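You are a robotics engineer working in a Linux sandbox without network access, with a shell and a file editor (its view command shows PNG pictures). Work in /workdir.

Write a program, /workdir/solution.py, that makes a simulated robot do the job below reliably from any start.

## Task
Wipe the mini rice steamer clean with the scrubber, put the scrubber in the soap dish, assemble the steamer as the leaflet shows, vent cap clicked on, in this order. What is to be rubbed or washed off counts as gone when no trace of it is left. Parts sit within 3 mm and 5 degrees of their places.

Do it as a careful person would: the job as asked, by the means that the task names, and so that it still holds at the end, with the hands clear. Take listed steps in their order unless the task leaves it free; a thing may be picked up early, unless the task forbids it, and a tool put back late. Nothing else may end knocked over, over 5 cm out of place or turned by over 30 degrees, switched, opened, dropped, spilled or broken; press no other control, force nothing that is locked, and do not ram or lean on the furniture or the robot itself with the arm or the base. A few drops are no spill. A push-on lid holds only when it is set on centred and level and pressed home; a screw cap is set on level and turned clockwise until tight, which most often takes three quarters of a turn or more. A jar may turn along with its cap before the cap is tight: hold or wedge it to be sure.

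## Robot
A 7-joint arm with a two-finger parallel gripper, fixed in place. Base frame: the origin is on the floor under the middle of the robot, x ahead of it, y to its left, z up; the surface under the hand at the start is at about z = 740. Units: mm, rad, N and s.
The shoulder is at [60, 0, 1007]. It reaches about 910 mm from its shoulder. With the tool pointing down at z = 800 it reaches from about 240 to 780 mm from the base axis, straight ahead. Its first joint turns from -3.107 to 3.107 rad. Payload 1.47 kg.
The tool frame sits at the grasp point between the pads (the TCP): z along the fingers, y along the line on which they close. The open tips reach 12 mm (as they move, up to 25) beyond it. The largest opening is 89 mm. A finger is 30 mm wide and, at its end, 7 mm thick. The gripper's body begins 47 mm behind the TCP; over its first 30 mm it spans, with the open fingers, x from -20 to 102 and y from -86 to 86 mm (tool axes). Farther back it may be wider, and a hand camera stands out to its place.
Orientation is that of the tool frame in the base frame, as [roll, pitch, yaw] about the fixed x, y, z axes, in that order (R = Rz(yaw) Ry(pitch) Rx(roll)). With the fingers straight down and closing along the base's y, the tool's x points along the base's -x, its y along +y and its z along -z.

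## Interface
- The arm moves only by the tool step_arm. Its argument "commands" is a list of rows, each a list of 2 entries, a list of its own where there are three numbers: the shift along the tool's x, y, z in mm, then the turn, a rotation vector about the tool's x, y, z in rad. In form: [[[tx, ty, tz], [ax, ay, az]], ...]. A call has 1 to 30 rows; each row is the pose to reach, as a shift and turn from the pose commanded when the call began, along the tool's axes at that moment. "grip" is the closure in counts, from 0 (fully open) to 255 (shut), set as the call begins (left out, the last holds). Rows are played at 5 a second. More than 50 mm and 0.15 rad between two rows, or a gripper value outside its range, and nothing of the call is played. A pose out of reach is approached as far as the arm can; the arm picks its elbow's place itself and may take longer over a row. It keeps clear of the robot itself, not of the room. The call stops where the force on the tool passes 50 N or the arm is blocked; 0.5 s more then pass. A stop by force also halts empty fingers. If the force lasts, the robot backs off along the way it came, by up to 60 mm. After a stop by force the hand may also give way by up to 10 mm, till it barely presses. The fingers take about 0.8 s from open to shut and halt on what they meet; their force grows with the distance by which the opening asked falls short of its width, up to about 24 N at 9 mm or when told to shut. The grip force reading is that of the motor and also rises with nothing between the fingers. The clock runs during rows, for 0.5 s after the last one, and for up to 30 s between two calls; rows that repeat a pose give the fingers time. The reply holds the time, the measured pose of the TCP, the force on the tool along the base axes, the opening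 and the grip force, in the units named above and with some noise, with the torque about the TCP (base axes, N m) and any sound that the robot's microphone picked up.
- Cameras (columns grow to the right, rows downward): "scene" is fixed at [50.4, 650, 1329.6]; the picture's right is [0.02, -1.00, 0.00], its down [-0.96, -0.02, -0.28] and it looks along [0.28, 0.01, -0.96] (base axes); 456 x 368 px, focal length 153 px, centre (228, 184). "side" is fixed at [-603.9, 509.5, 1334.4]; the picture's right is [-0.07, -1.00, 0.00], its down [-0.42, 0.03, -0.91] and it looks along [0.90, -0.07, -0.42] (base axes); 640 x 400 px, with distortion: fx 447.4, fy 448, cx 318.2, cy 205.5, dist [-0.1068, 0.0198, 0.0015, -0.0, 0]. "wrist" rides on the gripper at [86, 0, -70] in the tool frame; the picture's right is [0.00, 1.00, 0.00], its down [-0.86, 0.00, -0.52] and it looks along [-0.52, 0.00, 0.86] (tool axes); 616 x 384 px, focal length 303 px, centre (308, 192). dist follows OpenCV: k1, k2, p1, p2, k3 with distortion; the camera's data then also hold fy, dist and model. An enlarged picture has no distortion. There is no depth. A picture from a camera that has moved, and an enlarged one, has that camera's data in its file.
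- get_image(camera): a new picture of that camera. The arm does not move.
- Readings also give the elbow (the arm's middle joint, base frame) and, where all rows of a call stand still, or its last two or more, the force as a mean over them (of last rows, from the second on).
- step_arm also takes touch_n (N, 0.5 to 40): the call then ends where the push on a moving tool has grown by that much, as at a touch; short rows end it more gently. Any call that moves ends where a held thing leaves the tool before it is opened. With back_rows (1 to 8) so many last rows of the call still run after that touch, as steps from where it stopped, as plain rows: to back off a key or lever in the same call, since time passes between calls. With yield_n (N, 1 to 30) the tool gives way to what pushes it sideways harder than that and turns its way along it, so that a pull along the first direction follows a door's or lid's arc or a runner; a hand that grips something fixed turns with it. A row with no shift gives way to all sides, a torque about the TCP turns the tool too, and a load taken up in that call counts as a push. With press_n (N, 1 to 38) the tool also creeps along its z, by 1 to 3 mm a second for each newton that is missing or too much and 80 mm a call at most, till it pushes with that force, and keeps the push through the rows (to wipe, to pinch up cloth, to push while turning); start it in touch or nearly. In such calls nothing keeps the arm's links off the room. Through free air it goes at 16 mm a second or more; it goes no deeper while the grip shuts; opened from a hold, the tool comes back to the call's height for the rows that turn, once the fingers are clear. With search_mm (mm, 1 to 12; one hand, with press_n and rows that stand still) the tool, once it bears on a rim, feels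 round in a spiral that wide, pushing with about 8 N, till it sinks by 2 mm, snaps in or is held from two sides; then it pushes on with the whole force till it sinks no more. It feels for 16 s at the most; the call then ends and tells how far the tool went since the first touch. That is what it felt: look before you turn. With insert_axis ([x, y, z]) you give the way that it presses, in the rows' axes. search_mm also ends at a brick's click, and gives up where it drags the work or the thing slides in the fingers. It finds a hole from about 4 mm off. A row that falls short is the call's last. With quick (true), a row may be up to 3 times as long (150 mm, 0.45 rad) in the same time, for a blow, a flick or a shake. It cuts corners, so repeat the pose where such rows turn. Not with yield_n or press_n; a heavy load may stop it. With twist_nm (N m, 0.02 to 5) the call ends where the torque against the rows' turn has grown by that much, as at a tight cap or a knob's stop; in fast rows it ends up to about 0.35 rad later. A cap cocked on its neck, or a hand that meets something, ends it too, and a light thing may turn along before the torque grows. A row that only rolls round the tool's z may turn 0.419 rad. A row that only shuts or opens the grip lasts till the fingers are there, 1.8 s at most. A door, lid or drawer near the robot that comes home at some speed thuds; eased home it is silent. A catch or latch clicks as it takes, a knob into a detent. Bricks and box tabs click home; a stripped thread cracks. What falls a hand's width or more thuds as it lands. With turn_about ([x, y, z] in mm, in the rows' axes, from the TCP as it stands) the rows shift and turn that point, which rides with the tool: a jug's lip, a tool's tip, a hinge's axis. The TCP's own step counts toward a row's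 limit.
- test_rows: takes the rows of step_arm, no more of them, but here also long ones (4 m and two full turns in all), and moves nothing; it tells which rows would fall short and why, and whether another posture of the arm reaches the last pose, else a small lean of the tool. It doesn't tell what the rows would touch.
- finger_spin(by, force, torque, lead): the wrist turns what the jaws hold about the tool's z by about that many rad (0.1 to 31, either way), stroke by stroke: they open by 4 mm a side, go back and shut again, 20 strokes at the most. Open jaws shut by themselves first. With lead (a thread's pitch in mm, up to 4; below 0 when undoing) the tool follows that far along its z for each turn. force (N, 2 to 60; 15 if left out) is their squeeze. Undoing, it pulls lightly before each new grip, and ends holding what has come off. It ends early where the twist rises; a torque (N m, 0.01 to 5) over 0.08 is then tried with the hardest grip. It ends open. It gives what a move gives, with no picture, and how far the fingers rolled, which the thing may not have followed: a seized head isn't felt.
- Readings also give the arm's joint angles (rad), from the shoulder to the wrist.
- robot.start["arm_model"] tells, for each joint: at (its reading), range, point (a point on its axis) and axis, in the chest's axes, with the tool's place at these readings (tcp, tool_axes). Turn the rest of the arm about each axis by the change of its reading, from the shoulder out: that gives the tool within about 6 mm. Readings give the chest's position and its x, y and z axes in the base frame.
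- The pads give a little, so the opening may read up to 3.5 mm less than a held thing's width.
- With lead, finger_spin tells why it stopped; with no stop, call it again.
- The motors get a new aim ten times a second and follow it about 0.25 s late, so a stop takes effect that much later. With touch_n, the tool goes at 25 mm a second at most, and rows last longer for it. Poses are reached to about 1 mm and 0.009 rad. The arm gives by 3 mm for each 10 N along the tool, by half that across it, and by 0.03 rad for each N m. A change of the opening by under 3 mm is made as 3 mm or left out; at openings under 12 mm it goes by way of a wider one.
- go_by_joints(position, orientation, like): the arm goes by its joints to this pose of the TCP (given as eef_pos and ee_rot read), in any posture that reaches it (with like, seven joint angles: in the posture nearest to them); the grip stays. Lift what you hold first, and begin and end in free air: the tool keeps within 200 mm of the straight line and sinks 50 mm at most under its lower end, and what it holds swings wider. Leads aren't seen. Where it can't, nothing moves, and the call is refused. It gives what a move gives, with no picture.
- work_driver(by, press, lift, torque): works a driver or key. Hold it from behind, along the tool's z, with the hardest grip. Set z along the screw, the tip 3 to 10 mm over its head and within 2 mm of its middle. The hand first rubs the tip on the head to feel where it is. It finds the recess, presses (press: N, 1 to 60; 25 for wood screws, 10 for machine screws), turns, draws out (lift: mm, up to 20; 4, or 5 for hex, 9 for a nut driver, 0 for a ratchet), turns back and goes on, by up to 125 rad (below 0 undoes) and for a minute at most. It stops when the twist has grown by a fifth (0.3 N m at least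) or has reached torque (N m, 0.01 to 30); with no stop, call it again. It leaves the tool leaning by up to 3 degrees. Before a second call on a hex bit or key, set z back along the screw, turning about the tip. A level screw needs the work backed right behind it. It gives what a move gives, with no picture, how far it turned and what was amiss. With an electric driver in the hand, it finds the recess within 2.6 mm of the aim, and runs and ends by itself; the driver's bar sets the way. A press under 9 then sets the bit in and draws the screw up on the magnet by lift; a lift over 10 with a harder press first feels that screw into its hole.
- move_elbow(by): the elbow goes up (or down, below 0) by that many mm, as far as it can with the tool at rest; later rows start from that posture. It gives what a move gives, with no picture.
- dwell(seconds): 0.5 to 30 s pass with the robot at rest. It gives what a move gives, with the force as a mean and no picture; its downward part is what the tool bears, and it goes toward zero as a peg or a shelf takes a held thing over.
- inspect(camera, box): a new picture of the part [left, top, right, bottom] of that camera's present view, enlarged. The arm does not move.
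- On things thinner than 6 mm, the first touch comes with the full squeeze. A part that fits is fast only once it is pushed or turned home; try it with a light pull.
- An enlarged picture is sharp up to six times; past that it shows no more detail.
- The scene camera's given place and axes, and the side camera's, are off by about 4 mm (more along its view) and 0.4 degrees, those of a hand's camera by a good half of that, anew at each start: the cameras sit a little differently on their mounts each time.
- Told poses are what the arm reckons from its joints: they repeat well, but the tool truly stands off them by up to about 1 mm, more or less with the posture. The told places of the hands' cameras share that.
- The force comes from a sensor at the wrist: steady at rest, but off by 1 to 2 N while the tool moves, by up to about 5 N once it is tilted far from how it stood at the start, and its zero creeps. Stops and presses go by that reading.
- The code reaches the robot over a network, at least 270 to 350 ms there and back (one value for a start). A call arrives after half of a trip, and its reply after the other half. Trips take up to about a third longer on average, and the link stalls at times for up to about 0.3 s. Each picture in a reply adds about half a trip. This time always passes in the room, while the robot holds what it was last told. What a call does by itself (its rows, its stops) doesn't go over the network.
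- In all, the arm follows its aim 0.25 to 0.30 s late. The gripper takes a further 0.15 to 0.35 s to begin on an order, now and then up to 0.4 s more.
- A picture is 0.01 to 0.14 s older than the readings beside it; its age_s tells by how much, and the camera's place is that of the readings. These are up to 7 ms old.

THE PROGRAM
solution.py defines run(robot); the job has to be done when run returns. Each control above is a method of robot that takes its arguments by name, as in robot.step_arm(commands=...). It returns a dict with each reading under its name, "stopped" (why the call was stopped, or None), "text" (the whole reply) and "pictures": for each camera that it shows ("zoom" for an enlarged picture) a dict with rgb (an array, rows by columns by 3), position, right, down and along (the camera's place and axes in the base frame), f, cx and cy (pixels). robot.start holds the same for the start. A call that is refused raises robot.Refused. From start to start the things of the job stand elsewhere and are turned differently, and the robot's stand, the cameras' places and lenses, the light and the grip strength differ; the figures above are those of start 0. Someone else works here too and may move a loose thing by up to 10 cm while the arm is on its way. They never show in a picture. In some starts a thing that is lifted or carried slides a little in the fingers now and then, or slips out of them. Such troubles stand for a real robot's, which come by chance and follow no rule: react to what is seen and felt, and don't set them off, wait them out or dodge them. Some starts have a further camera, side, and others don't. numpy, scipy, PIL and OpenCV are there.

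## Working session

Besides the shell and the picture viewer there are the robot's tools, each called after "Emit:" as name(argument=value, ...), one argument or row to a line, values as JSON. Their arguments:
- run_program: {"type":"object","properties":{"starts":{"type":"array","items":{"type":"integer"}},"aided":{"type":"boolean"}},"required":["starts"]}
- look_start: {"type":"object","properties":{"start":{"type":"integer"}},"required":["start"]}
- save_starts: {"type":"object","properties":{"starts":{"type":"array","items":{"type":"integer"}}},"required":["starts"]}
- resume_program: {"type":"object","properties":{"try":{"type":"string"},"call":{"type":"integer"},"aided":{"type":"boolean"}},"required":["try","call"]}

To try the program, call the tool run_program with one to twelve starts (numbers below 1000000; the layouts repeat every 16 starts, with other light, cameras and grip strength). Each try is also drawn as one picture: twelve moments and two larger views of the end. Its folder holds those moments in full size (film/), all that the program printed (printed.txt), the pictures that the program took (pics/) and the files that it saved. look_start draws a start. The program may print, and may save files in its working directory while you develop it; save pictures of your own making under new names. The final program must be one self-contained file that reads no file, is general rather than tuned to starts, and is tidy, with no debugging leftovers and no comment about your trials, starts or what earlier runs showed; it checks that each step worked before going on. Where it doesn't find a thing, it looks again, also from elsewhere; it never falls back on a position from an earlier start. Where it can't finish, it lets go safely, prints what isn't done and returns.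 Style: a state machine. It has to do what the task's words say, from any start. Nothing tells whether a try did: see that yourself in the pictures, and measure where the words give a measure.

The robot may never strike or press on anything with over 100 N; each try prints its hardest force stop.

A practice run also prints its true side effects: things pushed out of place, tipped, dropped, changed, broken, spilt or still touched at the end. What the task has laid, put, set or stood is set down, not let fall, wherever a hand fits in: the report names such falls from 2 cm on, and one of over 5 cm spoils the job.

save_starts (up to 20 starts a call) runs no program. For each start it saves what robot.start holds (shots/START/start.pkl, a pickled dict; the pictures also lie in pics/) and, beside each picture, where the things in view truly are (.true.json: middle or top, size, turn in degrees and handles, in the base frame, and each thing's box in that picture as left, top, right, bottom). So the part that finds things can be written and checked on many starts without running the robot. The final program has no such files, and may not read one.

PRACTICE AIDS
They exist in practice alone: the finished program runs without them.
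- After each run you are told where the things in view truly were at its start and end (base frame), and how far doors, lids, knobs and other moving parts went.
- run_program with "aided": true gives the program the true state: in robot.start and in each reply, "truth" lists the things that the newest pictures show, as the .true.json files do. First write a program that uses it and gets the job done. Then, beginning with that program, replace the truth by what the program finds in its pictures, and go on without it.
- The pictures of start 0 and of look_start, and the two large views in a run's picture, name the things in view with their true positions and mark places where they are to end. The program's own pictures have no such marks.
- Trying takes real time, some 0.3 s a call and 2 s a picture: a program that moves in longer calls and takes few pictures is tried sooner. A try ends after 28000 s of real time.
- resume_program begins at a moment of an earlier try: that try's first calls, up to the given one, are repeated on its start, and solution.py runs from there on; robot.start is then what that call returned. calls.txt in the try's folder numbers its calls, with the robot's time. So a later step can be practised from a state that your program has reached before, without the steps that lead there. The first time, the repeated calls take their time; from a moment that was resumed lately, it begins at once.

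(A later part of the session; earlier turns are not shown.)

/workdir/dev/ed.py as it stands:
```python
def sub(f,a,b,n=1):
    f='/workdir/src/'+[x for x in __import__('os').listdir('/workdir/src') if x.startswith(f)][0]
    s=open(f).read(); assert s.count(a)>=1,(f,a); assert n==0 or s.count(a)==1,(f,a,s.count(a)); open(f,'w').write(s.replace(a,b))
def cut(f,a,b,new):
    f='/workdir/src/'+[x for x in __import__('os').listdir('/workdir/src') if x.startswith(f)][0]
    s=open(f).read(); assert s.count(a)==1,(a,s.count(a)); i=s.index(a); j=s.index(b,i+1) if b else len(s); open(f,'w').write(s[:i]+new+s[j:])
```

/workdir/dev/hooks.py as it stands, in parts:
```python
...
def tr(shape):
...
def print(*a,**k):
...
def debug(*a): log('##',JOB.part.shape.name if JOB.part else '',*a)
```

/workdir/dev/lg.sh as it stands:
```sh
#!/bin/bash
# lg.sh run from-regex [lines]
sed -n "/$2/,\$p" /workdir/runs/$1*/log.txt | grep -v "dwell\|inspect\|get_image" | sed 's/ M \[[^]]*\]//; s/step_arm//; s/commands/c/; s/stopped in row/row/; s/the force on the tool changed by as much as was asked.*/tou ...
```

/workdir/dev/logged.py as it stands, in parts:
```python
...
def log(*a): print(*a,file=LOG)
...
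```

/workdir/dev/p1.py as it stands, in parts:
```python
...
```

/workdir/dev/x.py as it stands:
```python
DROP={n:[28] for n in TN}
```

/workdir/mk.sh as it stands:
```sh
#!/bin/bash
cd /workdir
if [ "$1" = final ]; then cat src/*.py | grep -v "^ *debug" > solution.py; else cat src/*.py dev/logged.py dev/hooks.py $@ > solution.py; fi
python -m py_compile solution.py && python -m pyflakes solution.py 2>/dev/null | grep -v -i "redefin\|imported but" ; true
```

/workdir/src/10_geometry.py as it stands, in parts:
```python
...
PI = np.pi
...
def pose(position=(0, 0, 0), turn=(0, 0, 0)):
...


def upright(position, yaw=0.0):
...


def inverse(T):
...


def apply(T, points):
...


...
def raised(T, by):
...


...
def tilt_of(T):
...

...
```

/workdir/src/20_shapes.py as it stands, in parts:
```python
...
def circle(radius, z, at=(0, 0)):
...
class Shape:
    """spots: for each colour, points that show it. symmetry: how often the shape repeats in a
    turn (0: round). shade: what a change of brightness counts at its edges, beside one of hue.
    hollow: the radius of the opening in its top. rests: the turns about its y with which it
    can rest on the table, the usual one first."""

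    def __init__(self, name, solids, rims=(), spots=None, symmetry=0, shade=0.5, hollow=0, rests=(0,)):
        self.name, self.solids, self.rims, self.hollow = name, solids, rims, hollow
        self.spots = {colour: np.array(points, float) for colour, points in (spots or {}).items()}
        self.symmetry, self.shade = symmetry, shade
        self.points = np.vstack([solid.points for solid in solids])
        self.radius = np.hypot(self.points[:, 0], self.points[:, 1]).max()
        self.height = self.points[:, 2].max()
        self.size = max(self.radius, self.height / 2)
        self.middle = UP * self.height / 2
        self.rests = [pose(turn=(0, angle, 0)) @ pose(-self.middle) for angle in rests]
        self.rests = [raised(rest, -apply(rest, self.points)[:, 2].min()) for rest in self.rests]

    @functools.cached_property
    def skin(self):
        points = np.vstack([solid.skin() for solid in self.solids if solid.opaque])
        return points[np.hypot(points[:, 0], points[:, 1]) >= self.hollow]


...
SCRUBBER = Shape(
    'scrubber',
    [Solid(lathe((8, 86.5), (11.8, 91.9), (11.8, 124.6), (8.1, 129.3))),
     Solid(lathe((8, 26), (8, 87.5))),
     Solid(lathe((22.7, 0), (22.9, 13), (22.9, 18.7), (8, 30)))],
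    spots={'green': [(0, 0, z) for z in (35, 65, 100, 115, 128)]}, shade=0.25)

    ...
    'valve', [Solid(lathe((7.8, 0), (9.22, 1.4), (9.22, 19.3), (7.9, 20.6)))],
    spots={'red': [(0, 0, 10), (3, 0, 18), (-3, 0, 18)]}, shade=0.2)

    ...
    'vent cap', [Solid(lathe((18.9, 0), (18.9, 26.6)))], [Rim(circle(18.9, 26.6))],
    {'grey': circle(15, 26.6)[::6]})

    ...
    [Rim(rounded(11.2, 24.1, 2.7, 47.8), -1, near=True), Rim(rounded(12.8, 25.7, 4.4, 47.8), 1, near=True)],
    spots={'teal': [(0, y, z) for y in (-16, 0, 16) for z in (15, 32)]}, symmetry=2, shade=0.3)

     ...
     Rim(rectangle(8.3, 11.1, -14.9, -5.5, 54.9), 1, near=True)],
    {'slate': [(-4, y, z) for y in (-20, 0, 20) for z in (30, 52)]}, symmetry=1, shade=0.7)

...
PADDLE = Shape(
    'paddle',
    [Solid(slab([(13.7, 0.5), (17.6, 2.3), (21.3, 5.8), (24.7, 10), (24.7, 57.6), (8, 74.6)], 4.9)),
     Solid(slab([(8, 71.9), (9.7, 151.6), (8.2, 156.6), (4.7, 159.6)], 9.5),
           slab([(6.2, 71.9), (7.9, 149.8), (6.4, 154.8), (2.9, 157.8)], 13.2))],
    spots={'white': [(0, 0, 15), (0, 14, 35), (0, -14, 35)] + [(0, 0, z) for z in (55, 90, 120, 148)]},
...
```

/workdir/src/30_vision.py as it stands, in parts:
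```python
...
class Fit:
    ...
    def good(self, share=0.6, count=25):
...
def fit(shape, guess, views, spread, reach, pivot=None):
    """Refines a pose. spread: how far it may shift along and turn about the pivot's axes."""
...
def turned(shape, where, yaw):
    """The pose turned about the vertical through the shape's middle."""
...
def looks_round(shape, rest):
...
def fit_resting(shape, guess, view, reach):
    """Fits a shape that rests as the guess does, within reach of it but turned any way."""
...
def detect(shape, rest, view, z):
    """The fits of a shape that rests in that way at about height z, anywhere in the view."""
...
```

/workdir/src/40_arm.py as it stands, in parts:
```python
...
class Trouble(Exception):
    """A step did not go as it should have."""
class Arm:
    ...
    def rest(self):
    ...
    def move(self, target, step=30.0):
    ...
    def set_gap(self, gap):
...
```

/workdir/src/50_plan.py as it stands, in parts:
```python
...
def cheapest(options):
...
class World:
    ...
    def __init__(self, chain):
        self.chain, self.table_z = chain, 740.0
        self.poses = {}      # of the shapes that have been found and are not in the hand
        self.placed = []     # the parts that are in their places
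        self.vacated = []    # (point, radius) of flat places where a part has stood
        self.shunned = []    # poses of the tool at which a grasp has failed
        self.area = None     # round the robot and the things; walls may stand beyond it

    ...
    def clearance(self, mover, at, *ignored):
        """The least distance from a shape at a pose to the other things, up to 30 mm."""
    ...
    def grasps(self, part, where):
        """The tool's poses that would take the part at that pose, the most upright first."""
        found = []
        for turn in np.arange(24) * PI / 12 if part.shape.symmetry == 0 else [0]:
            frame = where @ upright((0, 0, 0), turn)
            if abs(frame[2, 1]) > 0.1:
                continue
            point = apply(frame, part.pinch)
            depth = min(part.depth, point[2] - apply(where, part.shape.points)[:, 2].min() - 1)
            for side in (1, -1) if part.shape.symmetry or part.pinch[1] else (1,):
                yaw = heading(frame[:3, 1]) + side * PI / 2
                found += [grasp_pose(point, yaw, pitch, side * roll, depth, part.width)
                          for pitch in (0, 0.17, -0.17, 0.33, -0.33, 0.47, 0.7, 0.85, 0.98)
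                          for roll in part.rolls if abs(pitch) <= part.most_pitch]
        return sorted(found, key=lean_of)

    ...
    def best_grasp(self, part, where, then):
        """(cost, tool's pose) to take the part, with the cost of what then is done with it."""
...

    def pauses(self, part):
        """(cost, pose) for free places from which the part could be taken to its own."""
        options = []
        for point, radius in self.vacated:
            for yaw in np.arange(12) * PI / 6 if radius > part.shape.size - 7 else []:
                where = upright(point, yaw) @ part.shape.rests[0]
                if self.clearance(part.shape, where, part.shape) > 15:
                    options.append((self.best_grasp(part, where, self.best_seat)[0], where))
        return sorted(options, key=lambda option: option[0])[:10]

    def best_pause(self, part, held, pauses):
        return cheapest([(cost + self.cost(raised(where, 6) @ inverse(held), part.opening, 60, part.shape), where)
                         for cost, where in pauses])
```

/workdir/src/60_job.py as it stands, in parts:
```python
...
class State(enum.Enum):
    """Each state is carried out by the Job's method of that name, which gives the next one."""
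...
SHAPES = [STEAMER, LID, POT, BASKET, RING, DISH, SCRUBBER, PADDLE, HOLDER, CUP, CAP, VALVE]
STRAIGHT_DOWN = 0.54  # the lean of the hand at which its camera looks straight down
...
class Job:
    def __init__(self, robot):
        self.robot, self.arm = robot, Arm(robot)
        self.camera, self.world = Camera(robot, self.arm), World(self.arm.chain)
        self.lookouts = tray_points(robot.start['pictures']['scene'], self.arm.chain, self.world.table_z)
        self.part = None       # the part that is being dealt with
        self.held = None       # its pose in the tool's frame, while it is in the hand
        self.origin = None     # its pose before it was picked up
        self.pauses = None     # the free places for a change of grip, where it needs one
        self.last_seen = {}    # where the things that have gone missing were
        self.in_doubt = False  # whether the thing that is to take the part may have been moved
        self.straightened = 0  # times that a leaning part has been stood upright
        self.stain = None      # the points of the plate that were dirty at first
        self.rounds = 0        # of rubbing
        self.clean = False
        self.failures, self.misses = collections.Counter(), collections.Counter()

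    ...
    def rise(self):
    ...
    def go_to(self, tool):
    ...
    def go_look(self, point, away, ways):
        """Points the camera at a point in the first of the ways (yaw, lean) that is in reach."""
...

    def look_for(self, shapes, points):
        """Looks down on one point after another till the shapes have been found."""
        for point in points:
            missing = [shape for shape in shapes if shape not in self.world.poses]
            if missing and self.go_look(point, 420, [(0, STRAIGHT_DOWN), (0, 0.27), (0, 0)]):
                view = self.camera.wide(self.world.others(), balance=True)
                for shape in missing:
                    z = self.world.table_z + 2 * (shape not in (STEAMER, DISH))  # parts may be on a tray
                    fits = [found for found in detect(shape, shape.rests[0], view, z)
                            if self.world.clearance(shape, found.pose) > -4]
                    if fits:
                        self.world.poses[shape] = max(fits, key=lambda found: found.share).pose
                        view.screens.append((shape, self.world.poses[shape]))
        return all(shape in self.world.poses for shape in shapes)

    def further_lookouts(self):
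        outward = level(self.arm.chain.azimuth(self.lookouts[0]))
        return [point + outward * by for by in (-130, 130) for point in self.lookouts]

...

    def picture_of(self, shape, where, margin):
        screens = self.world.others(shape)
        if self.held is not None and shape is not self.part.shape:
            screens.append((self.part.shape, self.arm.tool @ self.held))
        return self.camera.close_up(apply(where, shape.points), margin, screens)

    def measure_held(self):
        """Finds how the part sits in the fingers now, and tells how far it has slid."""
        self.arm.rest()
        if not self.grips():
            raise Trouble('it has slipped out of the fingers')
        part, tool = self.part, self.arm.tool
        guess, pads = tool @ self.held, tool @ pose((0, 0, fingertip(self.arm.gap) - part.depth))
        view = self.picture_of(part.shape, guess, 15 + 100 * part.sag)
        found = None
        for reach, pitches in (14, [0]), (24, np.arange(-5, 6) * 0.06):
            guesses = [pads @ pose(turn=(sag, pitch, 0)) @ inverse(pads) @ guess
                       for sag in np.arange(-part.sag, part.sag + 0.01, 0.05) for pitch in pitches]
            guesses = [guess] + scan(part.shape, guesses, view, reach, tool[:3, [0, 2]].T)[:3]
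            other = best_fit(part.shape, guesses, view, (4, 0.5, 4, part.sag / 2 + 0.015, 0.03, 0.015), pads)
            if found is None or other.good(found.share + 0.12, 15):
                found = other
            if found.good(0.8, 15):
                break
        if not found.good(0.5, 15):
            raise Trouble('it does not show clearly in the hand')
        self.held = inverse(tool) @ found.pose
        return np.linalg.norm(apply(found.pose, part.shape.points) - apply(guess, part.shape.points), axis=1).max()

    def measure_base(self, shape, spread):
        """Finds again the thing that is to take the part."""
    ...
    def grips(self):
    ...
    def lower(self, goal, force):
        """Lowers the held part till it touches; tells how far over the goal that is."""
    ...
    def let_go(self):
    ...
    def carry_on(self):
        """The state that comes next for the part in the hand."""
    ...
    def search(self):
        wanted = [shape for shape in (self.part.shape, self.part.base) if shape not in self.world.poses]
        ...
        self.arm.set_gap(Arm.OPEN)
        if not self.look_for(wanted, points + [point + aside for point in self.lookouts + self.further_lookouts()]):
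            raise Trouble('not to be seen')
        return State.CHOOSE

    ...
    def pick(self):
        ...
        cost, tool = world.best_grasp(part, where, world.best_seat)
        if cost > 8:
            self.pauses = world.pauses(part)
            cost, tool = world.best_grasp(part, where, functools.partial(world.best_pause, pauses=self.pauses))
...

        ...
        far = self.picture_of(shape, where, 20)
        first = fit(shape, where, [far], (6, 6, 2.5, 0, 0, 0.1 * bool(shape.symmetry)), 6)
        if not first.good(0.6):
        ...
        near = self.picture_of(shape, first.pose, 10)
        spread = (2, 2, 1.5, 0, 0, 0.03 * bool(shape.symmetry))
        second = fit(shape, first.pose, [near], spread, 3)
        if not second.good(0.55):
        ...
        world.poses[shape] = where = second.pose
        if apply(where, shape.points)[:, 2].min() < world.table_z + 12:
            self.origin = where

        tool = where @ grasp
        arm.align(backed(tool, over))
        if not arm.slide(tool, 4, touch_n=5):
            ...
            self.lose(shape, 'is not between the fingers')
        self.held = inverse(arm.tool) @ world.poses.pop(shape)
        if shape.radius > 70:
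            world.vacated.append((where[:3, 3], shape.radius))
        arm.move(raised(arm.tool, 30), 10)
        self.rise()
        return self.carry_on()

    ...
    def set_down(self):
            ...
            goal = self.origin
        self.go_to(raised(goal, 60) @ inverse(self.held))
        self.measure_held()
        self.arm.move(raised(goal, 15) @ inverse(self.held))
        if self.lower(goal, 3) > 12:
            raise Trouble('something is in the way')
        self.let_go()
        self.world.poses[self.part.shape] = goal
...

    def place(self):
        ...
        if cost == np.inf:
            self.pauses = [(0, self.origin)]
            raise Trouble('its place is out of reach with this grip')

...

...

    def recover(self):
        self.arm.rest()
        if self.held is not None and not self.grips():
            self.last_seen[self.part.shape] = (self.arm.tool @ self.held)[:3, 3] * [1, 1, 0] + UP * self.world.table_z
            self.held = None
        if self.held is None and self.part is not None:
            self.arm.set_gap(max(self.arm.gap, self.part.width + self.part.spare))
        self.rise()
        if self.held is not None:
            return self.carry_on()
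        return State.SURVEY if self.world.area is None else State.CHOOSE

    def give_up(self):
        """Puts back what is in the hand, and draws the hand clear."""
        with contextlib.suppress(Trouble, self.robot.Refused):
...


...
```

```bash
cd /workdir && for s in 34 35 37; do echo START $s; grep -n -B8 -A14 DROPPED runs/022_start$s/log.txt | head -24 | cut -c1-210; done; dev/lg.sh 022_start35 '== wipe' 30 200
```

```text
START 34
82-  69 163s dwell {'seconds': 0.5} [598.1, 208.3, 909.2] F [-0.2, -0.1, 0.6] M [0.01, -0.03, -0.01] gap 44.0 gf 0.1   
83-  70 167s step_arm {'commands': 12, 'touch_n': 5} [598.4, 209.2, 863.4] F [-0.3, 0.5, 0.0] M [-0.07, -0.03, 0.0] gap 44.0 gf 0.1   
84-  71 169s step_arm {'commands': 4, 'grip': 255} [598.4, 208.9, 863.5] F [0.3, 0.1, 0.6] M [-0.02, 0.05, 0.0] gap 23.3 gf 27.7   
85-  72 171s step_arm {'commands': 4} [598.1, 208.7, 893.4] F [-0.2, 0.1, -0.2] M [-0.03, -0.03, 0.0] gap 23.3 gf 28.2   
86-  73 172s step_arm {'commands': 1} [598.5, 208.9, 890.3] F [-0.5, -0.1, -0.1] M [0.0, -0.08, 0.01] gap 23.3 gf 28.2   
87-  74 174s step_arm {'commands': 4, 'grip': 174} [598.4, 208.8, 890.2] F [-0.6, 0.1, 0.3] M [-0.02, -0.08, 0.0] gap 28.1 gf 0.1   
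88-  75 176s step_arm {'commands': 4, 'grip': 255} [598.4, 208.8, 890.2] F [-0.5, 0.0, 0.2] M [0.0, -0.07, 0.01] gap 23.3 gf 27.7   
89-  76 get_image {'camera': 'scene'}
90:DROPPED scrubber 28 T [598.0, 209.0, 809.0] y90.0 t0 z[744.0, 874.0]
91-!! Trouble('dropped by the test')
92->> pick (scrubber): dropped by the test
93-== recover scrubber call 76
94-  77 178s dwell {'seconds': 0.5} [598.4, 208.8, 890.2] F [-0.6, 0.1, 0.3] M [-0.02, -0.07, 0.01] gap 23.3 gf 27.9   
95-  78 180s step_arm {'commands': 8} [598.3, 208.2, 1044.4] F [0.0, 0.4, -0.6] M [-0.07, 0.0, 0.0] gap 23.3 gf 28.0   
96-== wipe scrubber call 78
97-  79 184s step_arm {'commands': 11} [434.2, 91.3, 1095.2] F [-0.3, 0.4, -0.1] M [-0.07, -0.02, -0.03] gap 23.3 gf 27.7   
98-  80 185s dwell {'seconds': 0.5} [434.4, 91.8, 1095.0] F [0.1, 0.3, -0.2] M [-0.06, 0.04, -0.03] gap 23.3 gf 27.7   
99-  81 inspect {'camera': 'wrist', 'box': [264, 0, 507, 167]}
100-FIT 009_measure_base_steamer 0.93 n157 [521.7  15.9 809.5] y-96.4 t0.0 d [-0.1  1.3  0. ] [0. 0. 0.] T [522.0, 12.0, 812.0] y-97.0 t0 z[740.0, 884.0]
101-  82 inspect {'camera': 'wrist', 'box': [320, 7, 426, 121]}
102-PLATE 10 max 0.397 bright 126 [734, 643, 564, 506, 348]
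103-  83 188s step_arm {'commands': 5} [536.9, -2.8, 1043.9] F [-0.1, 0.0, -0.2] M [-0.01, -0.01, 0.0] gap 23.3 gf 27.7   
104-  84 190s step_arm {'commands': 2} [538.3, -1.7, 1005.3] F [-0.3, 0.1, 0.2] M [-0.02, -0.05, 0.0] gap 23.3 gf 27.9   
--
START 35
47-FIT 008_pick_scrubber 0.96 n200 [368.6 650.9 810.1] y0.0 t0.0 d [-0.1  0.2  0.4] [0. 0. 0.] T [369.0, 650.0, 809.0] y137.0 t0 z[744.0, 874.0]
48-  36 92s step_arm {'commands': 12, 'touch_n': 5} [367.6, 648.5, 865.9] F [0.1, 0.1, 0.3] M [0.0, 0.0, 0.0] gap 43.3 gf 0.0   
49-  37 94s step_arm {'commands': 4, 'grip': 255} [367.6, 648.5, 866.0] F [0.2, 0.0, 0.3] M [0.03, 0.02, 0.0] gap 23.9 gf 28.0   
50-  38 96s step_arm {'commands': 4} [367.6, 648.4, 896.3] F [0.3, -0.1, -0.5] M [0.02, 0.03, -0.01] gap 23.9 gf 27.6   
51-  39 97s step_arm {'commands': 1} [367.8, 648.8, 891.9] F [0.3, -0.1, 0.0] M [0.02, 0.05, -0.01] gap 23.9 gf 28.0   
52-  40 99s step_arm {'commands': 4, 'grip': 172} [367.6, 648.6, 891.9] F [0.0, 0.1, 0.3] M [0.0, 0.01, -0.02] gap 28.5 gf 0.0   
53-  41 101s step_arm {'commands': 4, 'grip': 255} [367.5, 649.2, 893.7] F [0.1, -0.2, 3.1] M [-0.01, -0.04, -0.02] gap 22.8 gf 27.7   
54-  42 get_image {'camera': 'scene'}
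55:DROPPED scrubber 28 T [366.0, 652.0, 810.0] y140.0 t3 z[743.0, 877.0]
56-!! Trouble('dropped by the test')
57->> pick (scrubber): dropped by the test
58-== recover scrubber call 42
59-  43 103s dwell {'seconds': 0.5} [367.6, 649.2, 893.7] F [0.1, -0.1, 3.1] M [-0.01, -0.05, -0.02] gap 22.8 gf 27.4   
60-  44 106s step_arm {'commands': 11} [325.8, 558.9, 1044.7] F [0.4, 0.1, 0.0] M [-0.01, 0.06, 0.0] gap 20.5 gf 28.1   
61-== wipe scrubber call 44
62-  45 107s move_elbow {'by': 150} [325.7, 559.3, 1044.3] F [0.2, 0.1, -0.3] M [-0.01, 0.02, -0.01] gap 20.5 gf 28.0   out of reach, approached as far as the arm can: row 1
63-  46 109s step_arm {'commands': 5} [305.5, 425.2, 1096.9] F [0.0, 0.1, -0.4] M [-0.01, 0.0, -0.02] gap 20.5 gf 27.6   
64-  47 111s dwell {'seconds': 0.5} [305.4, 425.4, 1096.5] F [0.0, 0.1, -0.3] M [-0.01, -0.01, -0.02] gap 20.5 gf 28.1   
65-  48 inspect {'camera': 'wrist', 'box': [263, 0, 508, 164]}
66-FIT 009_measure_base_steamer 0.93 n160 [421.2 439.5 810.1] y-45.2 t0.0 d [ 0.1 -0.5  0.5] [0.  0.  0.1] T [424.0, 438.0, 812.0] y-45.0 t0 z[740.0, 884.0]
67-  49 inspect {'camera': 'wrist', 'box': [320, 4, 427, 119]}
68-PLATE 10 max 0.405 bright 132 [745, 639, 558, 498, 345]
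69-  50 114s step_arm {'commands': 5} [444.1, 438.4, 1045.3] F [-0.1, 0.2, -0.5] M [-0.01, -0.02, -0.03] gap 20.5 gf 28.1   
START 37
82-FIT 008_pick_scrubber 0.98 n215 [541.2 106.2 810.8] y0.0 t0.0 d [0.1 0.2 0.2] [0. 0. 0.] T [541.0, 105.0, 809.0] y91.0 t0 z[744.0, 874.0]
83-  70 175s step_arm {'commands': 12, 'touch_n': 5} [540.7, 106.3, 865.0] F [-0.3, -0.2, -0.5] M [0.04, -0.04, 0.0] gap 44.0 gf 0.1   
84-  71 178s step_arm {'commands': 4, 'grip': 255} [540.8, 106.4, 865.4] F [-0.2, -0.1, -0.5] M [0.02, -0.03, 0.0] gap 23.3 gf 27.5   
85-  72 179s step_arm {'commands': 4} [540.5, 106.2, 894.6] F [-0.2, -0.1, -0.9] M [0.01, -0.04, -0.01] gap 23.3 gf 27.7   
86-  73 180s step_arm {'commands': 1} [540.9, 106.3, 892.3] F [-0.3, 0.0, -0.9] M [0.01, -0.04, -0.01] gap 23.3 gf 27.4   
87-  74 183s step_arm {'commands': 4, 'grip': 174} [541.0, 106.3, 892.3] F [-0.2, -0.1, -0.5] M [0.02, -0.04, -0.01] gap 28.1 gf 0.1   
88-  75 185s step_arm {'commands': 4, 'grip': 255} [540.9, 106.3, 892.3] F [-0.2, -0.1, -0.5] M [0.02, -0.02, 0.0] gap 23.3 gf 27.7   
89-  76 get_image {'camera': 'scene'}
90:DROPPED scrubber 28 T [541.0, 106.0, 809.0] y90.0 t0 z[744.0, 874.0]
91-!! Trouble('dropped by the test')
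92->> pick (scrubber): dropped by the test
93-== recover scrubber call 76
94-  77 187s dwell {'seconds': 0.5} [540.9, 106.3, 892.3] F [-0.2, -0.1, -0.5] M [0.03, -0.03, -0.01] gap 23.3 gf 28.1   
95-  78 189s step_arm {'commands': 8} [540.1, 106.5, 1045.6] F [-0.1, -0.2, -0.9] M [0.03, -0.01, -0.01] gap 23.3 gf 28.4   
96-== wipe scrubber call 78
97-  79 193s step_arm {'commands': 14} [384.1, 14.2, 1095.5] F [0.0, -0.1, -1.3] M [0.02, -0.02, -0.01] gap 23.3 gf 27.4   
98-  80 194s dwell {'seconds': 0.5} [384.5, 14.1, 1096.0] F [-0.3, 0.0, -1.1] M [0.0, -0.05, 0.0] gap 23.3 gf 27.7   
99-  81 inspect {'camera': 'wrist', 'box': [262, 0, 507, 164]}
100-FIT 009_measure_base_steamer 0.89 n152 [449.2 -81.9 810.5] y-92.3 t0.0 d [-1.7 -0.1  0.1] [0.  0.  0.1] T [451.0, -85.0, 812.0] y-92.0 t0 z[740.0, 884.0]
101-  82 inspect {'camera': 'wrist', 'box': [319, 3, 427, 119]}
102-PLATE 10 max 0.397 bright 129 [718, 622, 558, 487, 346]
103-  83 198s step_arm {'commands': 5} [465.3, -95.0, 1045.8] F [-0.2, -0.2, -0.9] M [0.04, -0.03, 0.01] gap 23.3 gf 27.9   
104-  84 199s step_arm {'commands': 2} [465.3, -95.5, 1006.2] F [-0.2, -0.2, -0.8] M [0.04, -0.04, 0.0] gap 23.3 gf 27.8   
== wipe scrubber call 44
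 45 107s move_elbow {by: 150} [325.7, 559.3, 1044.3] F [0.2, 0.1, -0.3] gap 20.5 out of reach, approached as far as the arm can: row 1
 46 109s {c: 5} [305.5, 425.2, 1096.9] F [0.0, 0.1, -0.4] gap 20.5 
FIT 009_measure_base_steamer 0.93 n160 [421.2 439.5 810.1] y-45.2 t0.0 d [ 0.1 -0.5 0.5] [0. 0. 0.1] T [424.0, 438.0, 812.0] y-45.0 t0 z[740.0, 884.0]
PLATE 10 max 0.405 bright 132 [745, 639, 558, 498, 345]
 50 114s {c: 5} [444.1, 438.4, 1045.3] F [-0.1, 0.2, -0.5] gap 20.5 
 51 115s {c: 2} [443.2, 438.6, 1007.5] F [-0.1, 0.0, -0.2] gap 20.5 
FIT 011_measure_held_scrubber 0.24 n91 [455.6 452.2 952.8] y-24.6 t1.8 d [15.5 0.5 1.6] [-0.7 1.3 -0.2] T [436.0, 448.0, 923.0] y118.0 t12 z[853.0, 993.0]
FIT 012_measure_held_scrubber 0.32 n85 [446.8 440.1 938.6] y-25.2 t13.6 d [-1.7 1.4 13. ] [-1. 13.4 -0.2] T [436.0, 448.0, 923.0] y118.0 t12 z[853.0, 993.0]
!! Trouble(it does not show clearly in the hand)
>> wipe (scrubber): it does not show clearly in the hand
== recover scrubber call 53
 54 119s {c: 2} [442.8, 438.8, 1046.5] F [-0.1, 0.2, -0.4] gap 20.5 
== wipe scrubber call 54
 55 121s {c: 5} [305.7, 424.0, 1097.0] F [0.1, 0.1, -0.3] gap 20.5 
FIT 013_measure_base_steamer 0.92 n159 [421.2 439.6 810.3] y-45.2 t0.0 d [-0.1 0.1 0.2] [0. 0. 0.] T [424.0, 438.0, 812.0] y-45.0 t0 z[740.0, 884.0]
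PLATE 14 max 0.387 bright 130 [748, 642, 563, 498, 355]
 59 125s {c: 5} [443.0, 438.3, 1045.5] F [0.3, 0.1, -0.7] gap 20.5 
 60 127s {c: 2} [443.4, 438.9, 1007.5] F [0.2, 0.0, -0.2] gap 20.5 
FIT 015_measure_held_scrubber 0.24 n91 [456.2 453.3 952.5] y-24.6 t2.6 d [16.7 0.5 2.2] [-0.6 2.7 -0. ] T [436.0, 448.0, 923.0] y118.0 t12 z[853.0, 993.0]
FIT 016_measure_held_scrubber 0.27 n84 [446.6 439.8 937. ] y-25.3 t14.8 d [-2.2 1.8 14.7] [-1.3 14.8 -0.2] T [436.0, 448.0, 923.0] y118.0 t12 z[853.0, 993.0]
!! Trouble(it does not show clearly in the hand)
>> wipe (scrubber): it does not show clearly in the hand
== recover scrubber call 62
 63 130s {c: 2} [443.0, 438.6, 1045.8] F [0.4, -0.1, -0.6] gap 20.5 
== wipe scrubber call 63
 64 132s {c: 5} [372.7, 435.6, 1071.0] F [0.1, -0.1, 0.0] gap 0.0 q [ 0.49 0.05 0.48 1.74 -0.04 1.18 0.09] STOP heard: thud | row 3: the held thing left the tool; the commanded pose is now the measure
!! Trouble(row 3: the held thing left the tool; the commanded pose is now the measured one)
>> wipe (scrubber): row 3: the held thing left the tool; the commanded pose is now the measured one
== recover scrubber call 64
```

```bash
cd /workdir && grep -h "T \[" runs/022_start37/log.txt | grep scrubber | tail -3 | cut -c1-200; ls runs/022_start36/pics | tail -3; python - <<'E'
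exec(open('dev/ed.py').read())
# shapes
sub('20',"""for z in (35, 65, 100, 115, 128)]}, shade=0.25)""","""for z in (35, 65, 100, 115, 128)]}, shade=0.25, rests=(0, 1.675))""")
sub('20',"""(-3, 0, 18)]}, shade=0.2)""","""(-3, 0, 18)]}, shade=0.2, rests=(0, PI / 2))""")
sub('20',"""{'grey': circle(15, 26.6)[::6]})""","""{'grey': circle(15, 26.6)[::6]}, rests=(0, PI / 2))""")
sub('20',"""    spots={'teal': [(0, y, z) for y in (-16, 0, 16) for z in (15, 32)]}, symmetry=2, shade=0.3)""","""    {'teal': [(0, y, z) for y in (-16, 0, 16) for z in (15, 32)]}, symmetry=2, shade=0.3, rests=(0, 1.536))""")
sub('20',"""for z in (30, 52)]}, symmetry=1, shade=0.7)""","""for z in (30, 52)]}, symmetry=1, shade=0.7,
    rests=(0, PI / 2, -PI / 2))""")
sub('20',"""    @functools.cached_property
    def skin(self):""","""    def toppled(self, where):
        return abs(tilt_of(where) - tilt_of(self.rests[0])) > 1

    @functools.cached_property
    def skin(self):""")
# plan
sub('50',"""for roll in part.rolls if abs(pitch) <= part.most_pitch]""","""for roll in part.rolls if abs(pitch) <= part.most_pitch or part.shape.toppled(where)]""")
cut('50',"    def pauses(self, part):","    def best_pause",'''    def pauses(self, part):
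        """(cost, pose) for free places from which the part could be taken to its own."""
        shape, options = part.shape, []
        foot = np.linalg.norm(apply(shape.rests[0], shape.points)[:, :2], axis=1).max()
        for point, radius in self.vacated:
            for yaw in np.arange(12) * PI / 6 if radius > 0.9 * foot else []:
                where = upright(point, yaw) @ shape.rests[0]
                if self.clearance(shape, where, shape) > 15:
                    options.append((self.best_grasp(part, where, self.best_seat)[0], where))
        return sorted(options, key=lambda option: option[0])[:24]

''')
# job
sub('60',"""        self.origin = None     # its pose before it was picked up
""","""        self.taken = None      # the same, as it was at first
        self.origin = None     # its pose before it was picked up
""")
sub('60',"def look_for(self, shapes, points):","def look_for(self, shapes, points, rests=1):")
sub('60',"""                    fits = [found for found in detect(shape, shape.rests[0], view, z)
""","""                    fits = [found for rest in shape.rests[:rests] for found in detect(shape, rest, view, z)
""")
sub('60',"""    def further_lookouts(self):""",'''    def tell_rest(self, shape):
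        """Looks from several sides at a part that may have fallen over."""
        where, views = self.world.poses[shape], []
        middle = apply(where, shape.middle)
        for way in (0, STRAIGHT_DOWN), (2.1, 0), (0, 0), (-2.1, 0):
            if self.go_look(middle, 230, [way]):
                views.append(self.picture_of(shape, where, 25))
        ground = upright((*middle[:2], self.world.table_z + 2))
        guesses = [fit_resting(shape, ground @ rest, view, 10).pose for rest in shape.rests for view in views[:1]]
        fits = [fit(shape, turned(shape, guess, yaw), views, (3, 3, 2.5, 0.02, 0.02, 0.05), 4)
                for guess in guesses for yaw in (0, PI)]
        debug('rests', [(round(f.share, 2), f.count) for f in fits])
        if fits:
            self.world.poses[shape] = max(fits, key=lambda found: found.share).pose

    def further_lookouts(self):''')
sub('60',"""        if not self.look_for(wanted, points + [point + aside for point in self.lookouts + self.further_lookouts()]):
            raise Trouble('not to be seen')
""","""        points += [point + aside for point in self.lookouts + self.further_lookouts()]
        if not self.look_for(wanted, points, rests=None):
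            raise Trouble('not to be seen')
        for shape in wanted:
            if len(shape.rests) > 1:
                self.tell_rest(shape)
""")
sub('60',"""        if not found.good(0.5, 15):
            raise Trouble('it does not show clearly in the hand')
        self.held = inverse(tool) @ found.pose
""","""        if not found.good(0.5, 15):
            self.give_back('it does not show clearly in the hand')
        self.held = inverse(tool) @ found.pose
        if (apply(self.held, part.pinch) - apply(self.taken, part.pinch))[2] > 13:
            self.give_back('it has slid too far')
""")
sub('60',"""    def picture_of(self""","""    def give_back(self, why):
        self.pauses = [(0, self.origin)]
        raise Trouble(why)

    def picture_of(self""")
sub('60',"""            self.pauses = [(0, self.origin)]
            raise Trouble('its place is out of reach with this grip')""","""            self.give_back('its place is out of reach with this grip')""")
sub('60',"""        if cost > 8:
""","""        if cost > 8 or shape.toppled(where):
""")
sub('60',"""        first = fit(shape, where, [far], (6, 6, 2.5, 0, 0, 0.1 * bool(shape.symmetry)), 6)""","""        turns = not looks_round(shape, where)
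        first = fit(shape, where, [far], (6, 6, 2.5, 0, 0, 0.1 * turns), 6)""")
sub('60',"0.03 * bool(shape.symmetry))\n        second","0.03 * turns)\n        second")
sub('60',"""        if apply(where, shape.points)[:, 2].min() < world.table_z + 12:
            self.origin = where
""","""        if apply(where, shape.points)[:, 2].min() < world.table_z + 12:
            self.origin = where
            if tilt_of(where) < 0.1:
                world.vacated[shape] = where[:3, 3]
""")
sub('60',"""        self.held = inverse(arm.tool) @ world.poses.pop(shape)
        if shape.radius > 70:
            world.vacated.append((where[:3, 3], shape.radius))
        arm.move(raised(arm.tool, 30), 10)
        self.rise()
""","""        self.held = self.taken = inverse(arm.tool) @ world.poses.pop(shape)
        arm.move(raised(arm.tool, 30), 10)
        self.measure_held()
        self.rise()
""")
sub('50',"self.vacated = []    # (point, radius) of flat places where a part has stood","self.vacated = {}    # for each shape, the flat place where it has stood")
sub('50',"""        for point, radius in self.vacated:
            for yaw in np.arange(12) * PI / 6 if radius > 0.9 * foot else []:""","""        for other, point in self.vacated.items():
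            for yaw in np.arange(12) * PI / 6 if other.radius > 0.88 * foot else []:""")
sub('60',"""        self.go_to(raised(goal, 60) @ inverse(self.held))
        self.measure_held()
        self.arm.move(raised(goal, 15) @ inverse(self.held))
        if self.lower(goal, 3) > 12:
            raise Trouble('something is in the way')
""","""        self.go_to(raised(goal, 45) @ inverse(self.held))
        with contextlib.suppress(Trouble):  # if it is not seen, the touch alone has to do
            self.measure_held()
        self.arm.move(raised(goal, 35) @ inverse(self.held))
        if self.lower(goal, 3) > 30:
            raise Trouble('something is in the way')
""")
cut('60',"    def recover(self):","    def give_up",'''    def recover(self):
        arm, part = self.arm, self.part
        arm.rest()
        if self.held is not None:
            if self.grips():
                return self.carry_on()
            self.last_seen[part.shape] = np.r_[(arm.tool @ self.held)[:2, 3], self.world.table_z]
            self.held = None
        if part is not None:
            arm.set_gap(max(arm.gap, part.width + part.spare))
        self.rise()
        return State.SURVEY if self.world.area is None else State.CHOOSE

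''')
E
python - <<'E'
exec(open('/workdir/dev/ov.py').read())
for S in (PADDLE,SCRUBBER): print(np.linalg.norm(apply(S.rests[0],S.points)[:,:2],axis=1).max())
print([(s.name,round(s.radius,1)) for s in SHAPES])
E
```

```text
DROPPED scrubber 28 T [541.0, 106.0, 809.0] y90.0 t0 z[744.0, 874.0]
FIT 011_measure_held_scrubber 0.99 n78 [465.4 -95.7 924.3] y-57.0 t0.5 d [-0.1 -0.2 27.2] [-0.2 -0.2  0.1] T [465.0, -96.0, 923.0] y33.0 t0 z[858.0, 988.0]
FIT 014_measure_held_scrubber 0.97 n95 [465.5 -95.7 952. ] y-56.6 t0.4 d [-0.5  0.1 -0.1] [-0.1 -0.4  0. ] T [465.0, -96.0, 951.0] y34.0 t0 z[885.0, 1016.0]
599_wrist.png
604_wrist.json
604_wrist.png
80.47471652637243
22.9
[('steamer', np.float64(127.8)), ('lid', np.float64(105.8)), ('pot', np.float64(73.6)), ('basket', np.float64(72.8)), ('sealing ring', np.float64(85.4)), ('soap dish', np.float64(59.2)), ('scrubber', np.float64(22.9)), ('paddle', np.float64(24.8)), ('paddle holder', np.float64(32.0)), ('drip cup', np.float64(27.4)), ('vent cap', np.float64(18.9)), ('valve', np.float64(9.2))]
```

```bash
cd /workdir && python - <<'E'
exec(open('dev/ed.py').read())
sub('50',"return sorted(options, key=lambda option: option[0])[:24]","return sorted(options, key=lambda option: option[0])")
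cut('50',"    def best_pause(self","\n\n\n",'''    def best_pause(self, part, held, pauses):
        """(cost, pose) of the best of those places for a part that is held in that way."""
        best = (np.inf, None)
        for cost, where in pauses:
            if cost < best[0]:
                cost += self.cost(raised(where, 6) @ inverse(held), part.opening, 60, part.shape)
                best = cheapest([best, (cost, where)])
        return best''')
cut('60',"        self.go_to(raised(goal, 45)","        self.let_go()",'''        self.go_to(raised(goal, 50) @ inverse(self.held))
        leeway = 35
        with contextlib.suppress(Trouble):  # where it does not show, the touch alone has to do
            self.measure_held()
            leeway = 12
        self.arm.move(raised(goal, leeway + 3) @ inverse(self.held))
        if self.lower(goal, 3) > leeway:
            raise Trouble('something is in the way')
''')
E
cat > dev/drop.py <<'E'
# dev only: lets each listed part fall; h<0: shuts the fingers again at once; (h,tilt): tilts it first
_mh=Job.measure_held
def _drop(self):
    n=self.part.shape.name if self.part else ''
    if sys._getframe(1).f_code.co_name=='pick' and DROP.get(n):
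        h=DROP[n].pop(0); a=self.arm; tilt=0
        if isinstance(h,tuple): h,tilt=h
        low=apply(a.tool@self.held,self.part.shape.points)[:,2].min()-self.world.table_z-3
        a.move(raised(a.tool,abs(h)-low))
        if tilt: a.move(a.tool@pose(turn=(0,tilt,0)))
        a.set_gap(a.gap+5)
        if h>0: a.move(raised(a.tool,40))
        a.set_gap(0)
        r=self.robot.get_image(camera='scene'); log('DROPPED',n,h,tr(self.part.shape))
    _mh(self)
Job.measure_held=_drop
E
echo "DROP={'scrubber':[-28,(20,0.6)],'valve':[(30,0.9)],'vent cap':[(30,0.95)],'drip cup':[(20,0.8)],'paddle holder':[(20,0.8)]}" > dev/x.py; ./mk.sh dev/drop.py dev/x.py; OMP_NUM_THREADS=1 timeout 500 python dev/p1.py 0 10 2>&1 | tail -30
```

```text
Traceback (most recent call last):
  File "/workdir/dev/p1.py", line 12, in <module>
    W.vacated.append((W.poses[p.shape][:3,3],p.shape.radius if p.shape.symmetry==0 or p.shape is LID else 0)); W.poses[p.shape]=G; W.placed.append(p)
    ^^^^^^^^^^^^^^^^
AttributeError: 'dict' object has no attribute 'append'
```

```bash
cd /workdir && sed -i 's/W.vacated.append((W.poses\[p.shape\]\[:3,3\],p.shape.radius if p.shape.symmetry==0 or p.shape is LID else 0))/W.vacated[p.shape]=W.poses[p.shape][:3,3]/' dev/p1.py; OMP_NUM_THREADS=1 timeout 500 python dev/p1.py 0 10 2>&1 | tail -30
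```

```text
0 rubber 0.7/0.6 l18 q-9/-105 t1; pot 0.6/2.4 l22 q0/29 t1; basket 0.0/0.0 l0 q0/5 t0; g ring 0.0/1.5 l0 q-6/-2 t1; lid 0.7/0.6 l18 q6/110 t0; valve 0.1/1.3 l9 q16/-11 t1; nt cap 0.0/0.4 l0 q0/-9 t1; ip cup 0.1/1.4 l0 q75/85 t0; holder 0.4/0.8 l0 q-116/-73 t0; paddle[inf pause l9] 4.1/1.4 l56 q-133/-55 t6
10 rubber 0.1/0.3 l9 q-21/-105 t1; pot 0.6/2.4 l22 q-1/-53 t1; basket 0.0/0.0 l0 q-5/0 t0; g ring 0.0/1.5 l0 q4/5 t1; lid 0.1/0.1 l9 q11/15 t0; valve 0.0/1.3 l0 q5/3 t1; nt cap 0.0/0.4 l0 q-4/3 t1; ip cup 0.1/2.0 l0 q86/11 t0; holder 0.5/1.1 l0 q-108/-161 t0; paddle[inf pause l0] 2.3/3.2 l40 q154/-51 t6
```

Emit:
run_program(
  starts=[37,36],
  aided=true,
)

```text
start 37: the program crashed; ended at 409 s after 184 calls; force stops 0; side effects: dish wand is still touched; picture: runs/023_start37/film.png
truly, at the start (base frame, mm): scrubber middle [541.0, 105.0, 809.0], turned 91.0 degrees; mini rice steamer middle [451.0, -85.0, 812.0], turned -92.0 degrees; wand dish top [276.0, -47.0, 744.0], turned -76.0 degrees; mini steamer pot middle [307.0, 149.0, 787.0], turned 91.0 degrees; steam basket middle [327.0, -447.0, 761.0], turned 87.0 degrees; sealing ring middle [513.0, -363.0, 752.0], turned 87.0 degrees; mini steamer lid middle [476.0, 248.0, 776.0], turned 29.0 degrees; steam valve middle [338.0, 290.0, 754.0], turned 91.0 degrees; drip cup middle [296.0, -197.0, 764.0], turned 99.0 degrees; paddle holder middle [260.0, 285.0, 771.0], turned -14.0 degrees; mini rice paddle middle [505.0, -503.0, 750.0], turned 36.0 degrees; vent cap middle [350.0, -333.0, 757.0], turned -126.0 degrees; dish tray middle [401.0, 206.0, 746.0], turned -89.0 degrees; soap dish middle [276.0, -47.0, 747.0], turned -76.0 degrees
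truly, at the end (base frame, mm): scrubber middle [276.0, -47.0, 824.0], turned 37.0 degrees; mini rice steamer middle [451.0, -85.0, 812.0], turned -92.0 degrees; wand dish top [276.0, -47.0, 744.0], turned -76.0 degrees; mini steamer pot middle [307.0, 149.0, 787.0], turned 91.0 degrees; steam basket middle [327.0, -447.0, 761.0], turned 87.0 degrees; sealing ring middle [513.0, -363.0, 752.0], turned 87.0 degrees; mini steamer lid middle [476.0, 248.0, 776.0], turned 29.0 degrees; steam valve middle [338.0, 290.0, 754.0], turned 91.0 degrees; drip cup middle [296.0, -197.0, 764.0], turned 99.0 degrees; paddle holder middle [260.0, 285.0, 771.0], turned -14.0 degrees; mini rice paddle middle [505.0, -503.0, 750.0], turned 36.0 degrees; vent cap middle [350.0, -333.0, 757.0], turned -126.0 degrees; soap dish middle [276.0, -47.0, 747.0], turned -76.0 degrees; dish tray middle [401.0, 206.0, 746.0], turned -89.0 degrees; dish tray middle [428.0, -398.0, 746.0], turned -93.0 degrees
pick (scrubber): it has slid too far
pick (scrubber): it has slipped out of the fingers
Traceback (most recent call last):
  File "solution.py", line 1825, in run
    JOB=Job(R); JOB.run()
                ~~~~~~~^^
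  File "solution.py", line 1258, in run
    state = getattr(self, state.value)()
  File "solution.py", line 1809, in g
    try: r=f(self)
           ~^^^^^^
  File "solution.py", line 1612, in place
    if self.measure_held() < 2.5:
       ^^^^^^^^^^^^^^^^^^^^^^^^^
TypeError: '<' not supported between instances of 'NoneType' and 'float'

start 36: the program ran to its end; ended at 1000 s after 401 calls; force stops 0; side effects: dish wand was dropped, not set down; picture: runs/023_start36/film.png
truly, at the start (base frame, mm): scrubber middle [338.0, 627.0, 809.0], turned 131.0 degrees; mini rice steamer middle [419.0, 446.0, 812.0], turned -46.0 degrees; wand dish top [342.0, 274.0, 744.0], turned 156.0 degrees; mini steamer pot middle [131.0, 510.0, 787.0], turned 131.0 degrees; steam basket middle [571.0, 83.0, 761.0], turned 135.0 degrees; sealing ring middle [631.0, 278.0, 752.0], turned 135.0 degrees; mini steamer lid middle [196.0, 694.0, 776.0], turned 69.0 degrees; steam valve middle [64.0, 638.0, 754.0], turned 131.0 degrees; drip cup middle [448.0, 158.0, 768.0], turned 35.0 degrees; paddle holder middle [7.0, 583.0, 771.0], turned 26.0 degrees; mini rice paddle middle [730.0, 179.0, 750.0], turned 83.0 degrees; vent cap middle [516.0, 198.0, 757.0], turned 135.0 degrees; soap dish middle [342.0, 274.0, 747.0], turned 156.0 degrees
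truly, at the end (base frame, mm): scrubber middle [278.0, 574.0, 762.0], turned -25.0 degrees; mini rice steamer middle [419.0, 446.0, 812.0], turned -46.0 degrees; wand dish top [342.0, 274.0, 744.0], turned 156.0 degrees; mini steamer pot middle [131.0, 510.0, 787.0], turned 131.0 degrees; steam basket middle [571.0, 83.0, 761.0], turned 135.0 degrees; sealing ring middle [631.0, 278.0, 752.0], turned 135.0 degrees; mini steamer lid middle [196.0, 694.0, 776.0], turned 69.0 degrees; steam valve middle [64.0, 638.0, 754.0], turned 131.0 degrees; drip cup middle [448.0, 158.0, 768.0], turned 35.0 degrees; paddle holder middle [7.0, 583.0, 771.0], turned 26.0 degrees; mini rice paddle middle [730.0, 179.0, 750.0], turned 83.0 degrees; vent cap middle [516.0, 198.0, 757.0], turned 135.0 degrees; dish tray middle [167.0, 614.0, 746.0], turned -49.0 degrees; soap dish middle [342.0, 274.0, 747.0], turned 156.0 degrees
pick (scrubber): it has slid too far
pick (scrubber): it has slipped out of the fingers
pick (scrubber): the scrubber cannot be taken where it is
pick (scrubber): the scrubber cannot be taken where it is
pick (scrubber): the scrubber cannot be taken where it is
pick (scrubber): the scrubber cannot be taken where it is
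pick (scrubber): the scrubber cannot be taken where it is
pick (scrubber): the scrubber cannot be taken where it is
pick (scrubber): the scrubber cannot be taken where it is
pick (scrubber): the scrubber cannot be taken where it is
pick (scrubber): the scrubber cannot be taken where it is
pick (scrubber): the scrubber cannot be taken where it is
pick (scrubber): the scrubber cannot be taken where it is
pick (scrubber): the scrubber cannot be taken where it is
pick (scrubber): the scrubber cannot be taken where it is
Not done: wiping the steamer, placing the scrubber, placing the pot, placing the basket, placing the sealing ring, placing the lid, placing the valve, placing the vent cap, placing the drip cup, placing the paddle holder, placing the paddle
```

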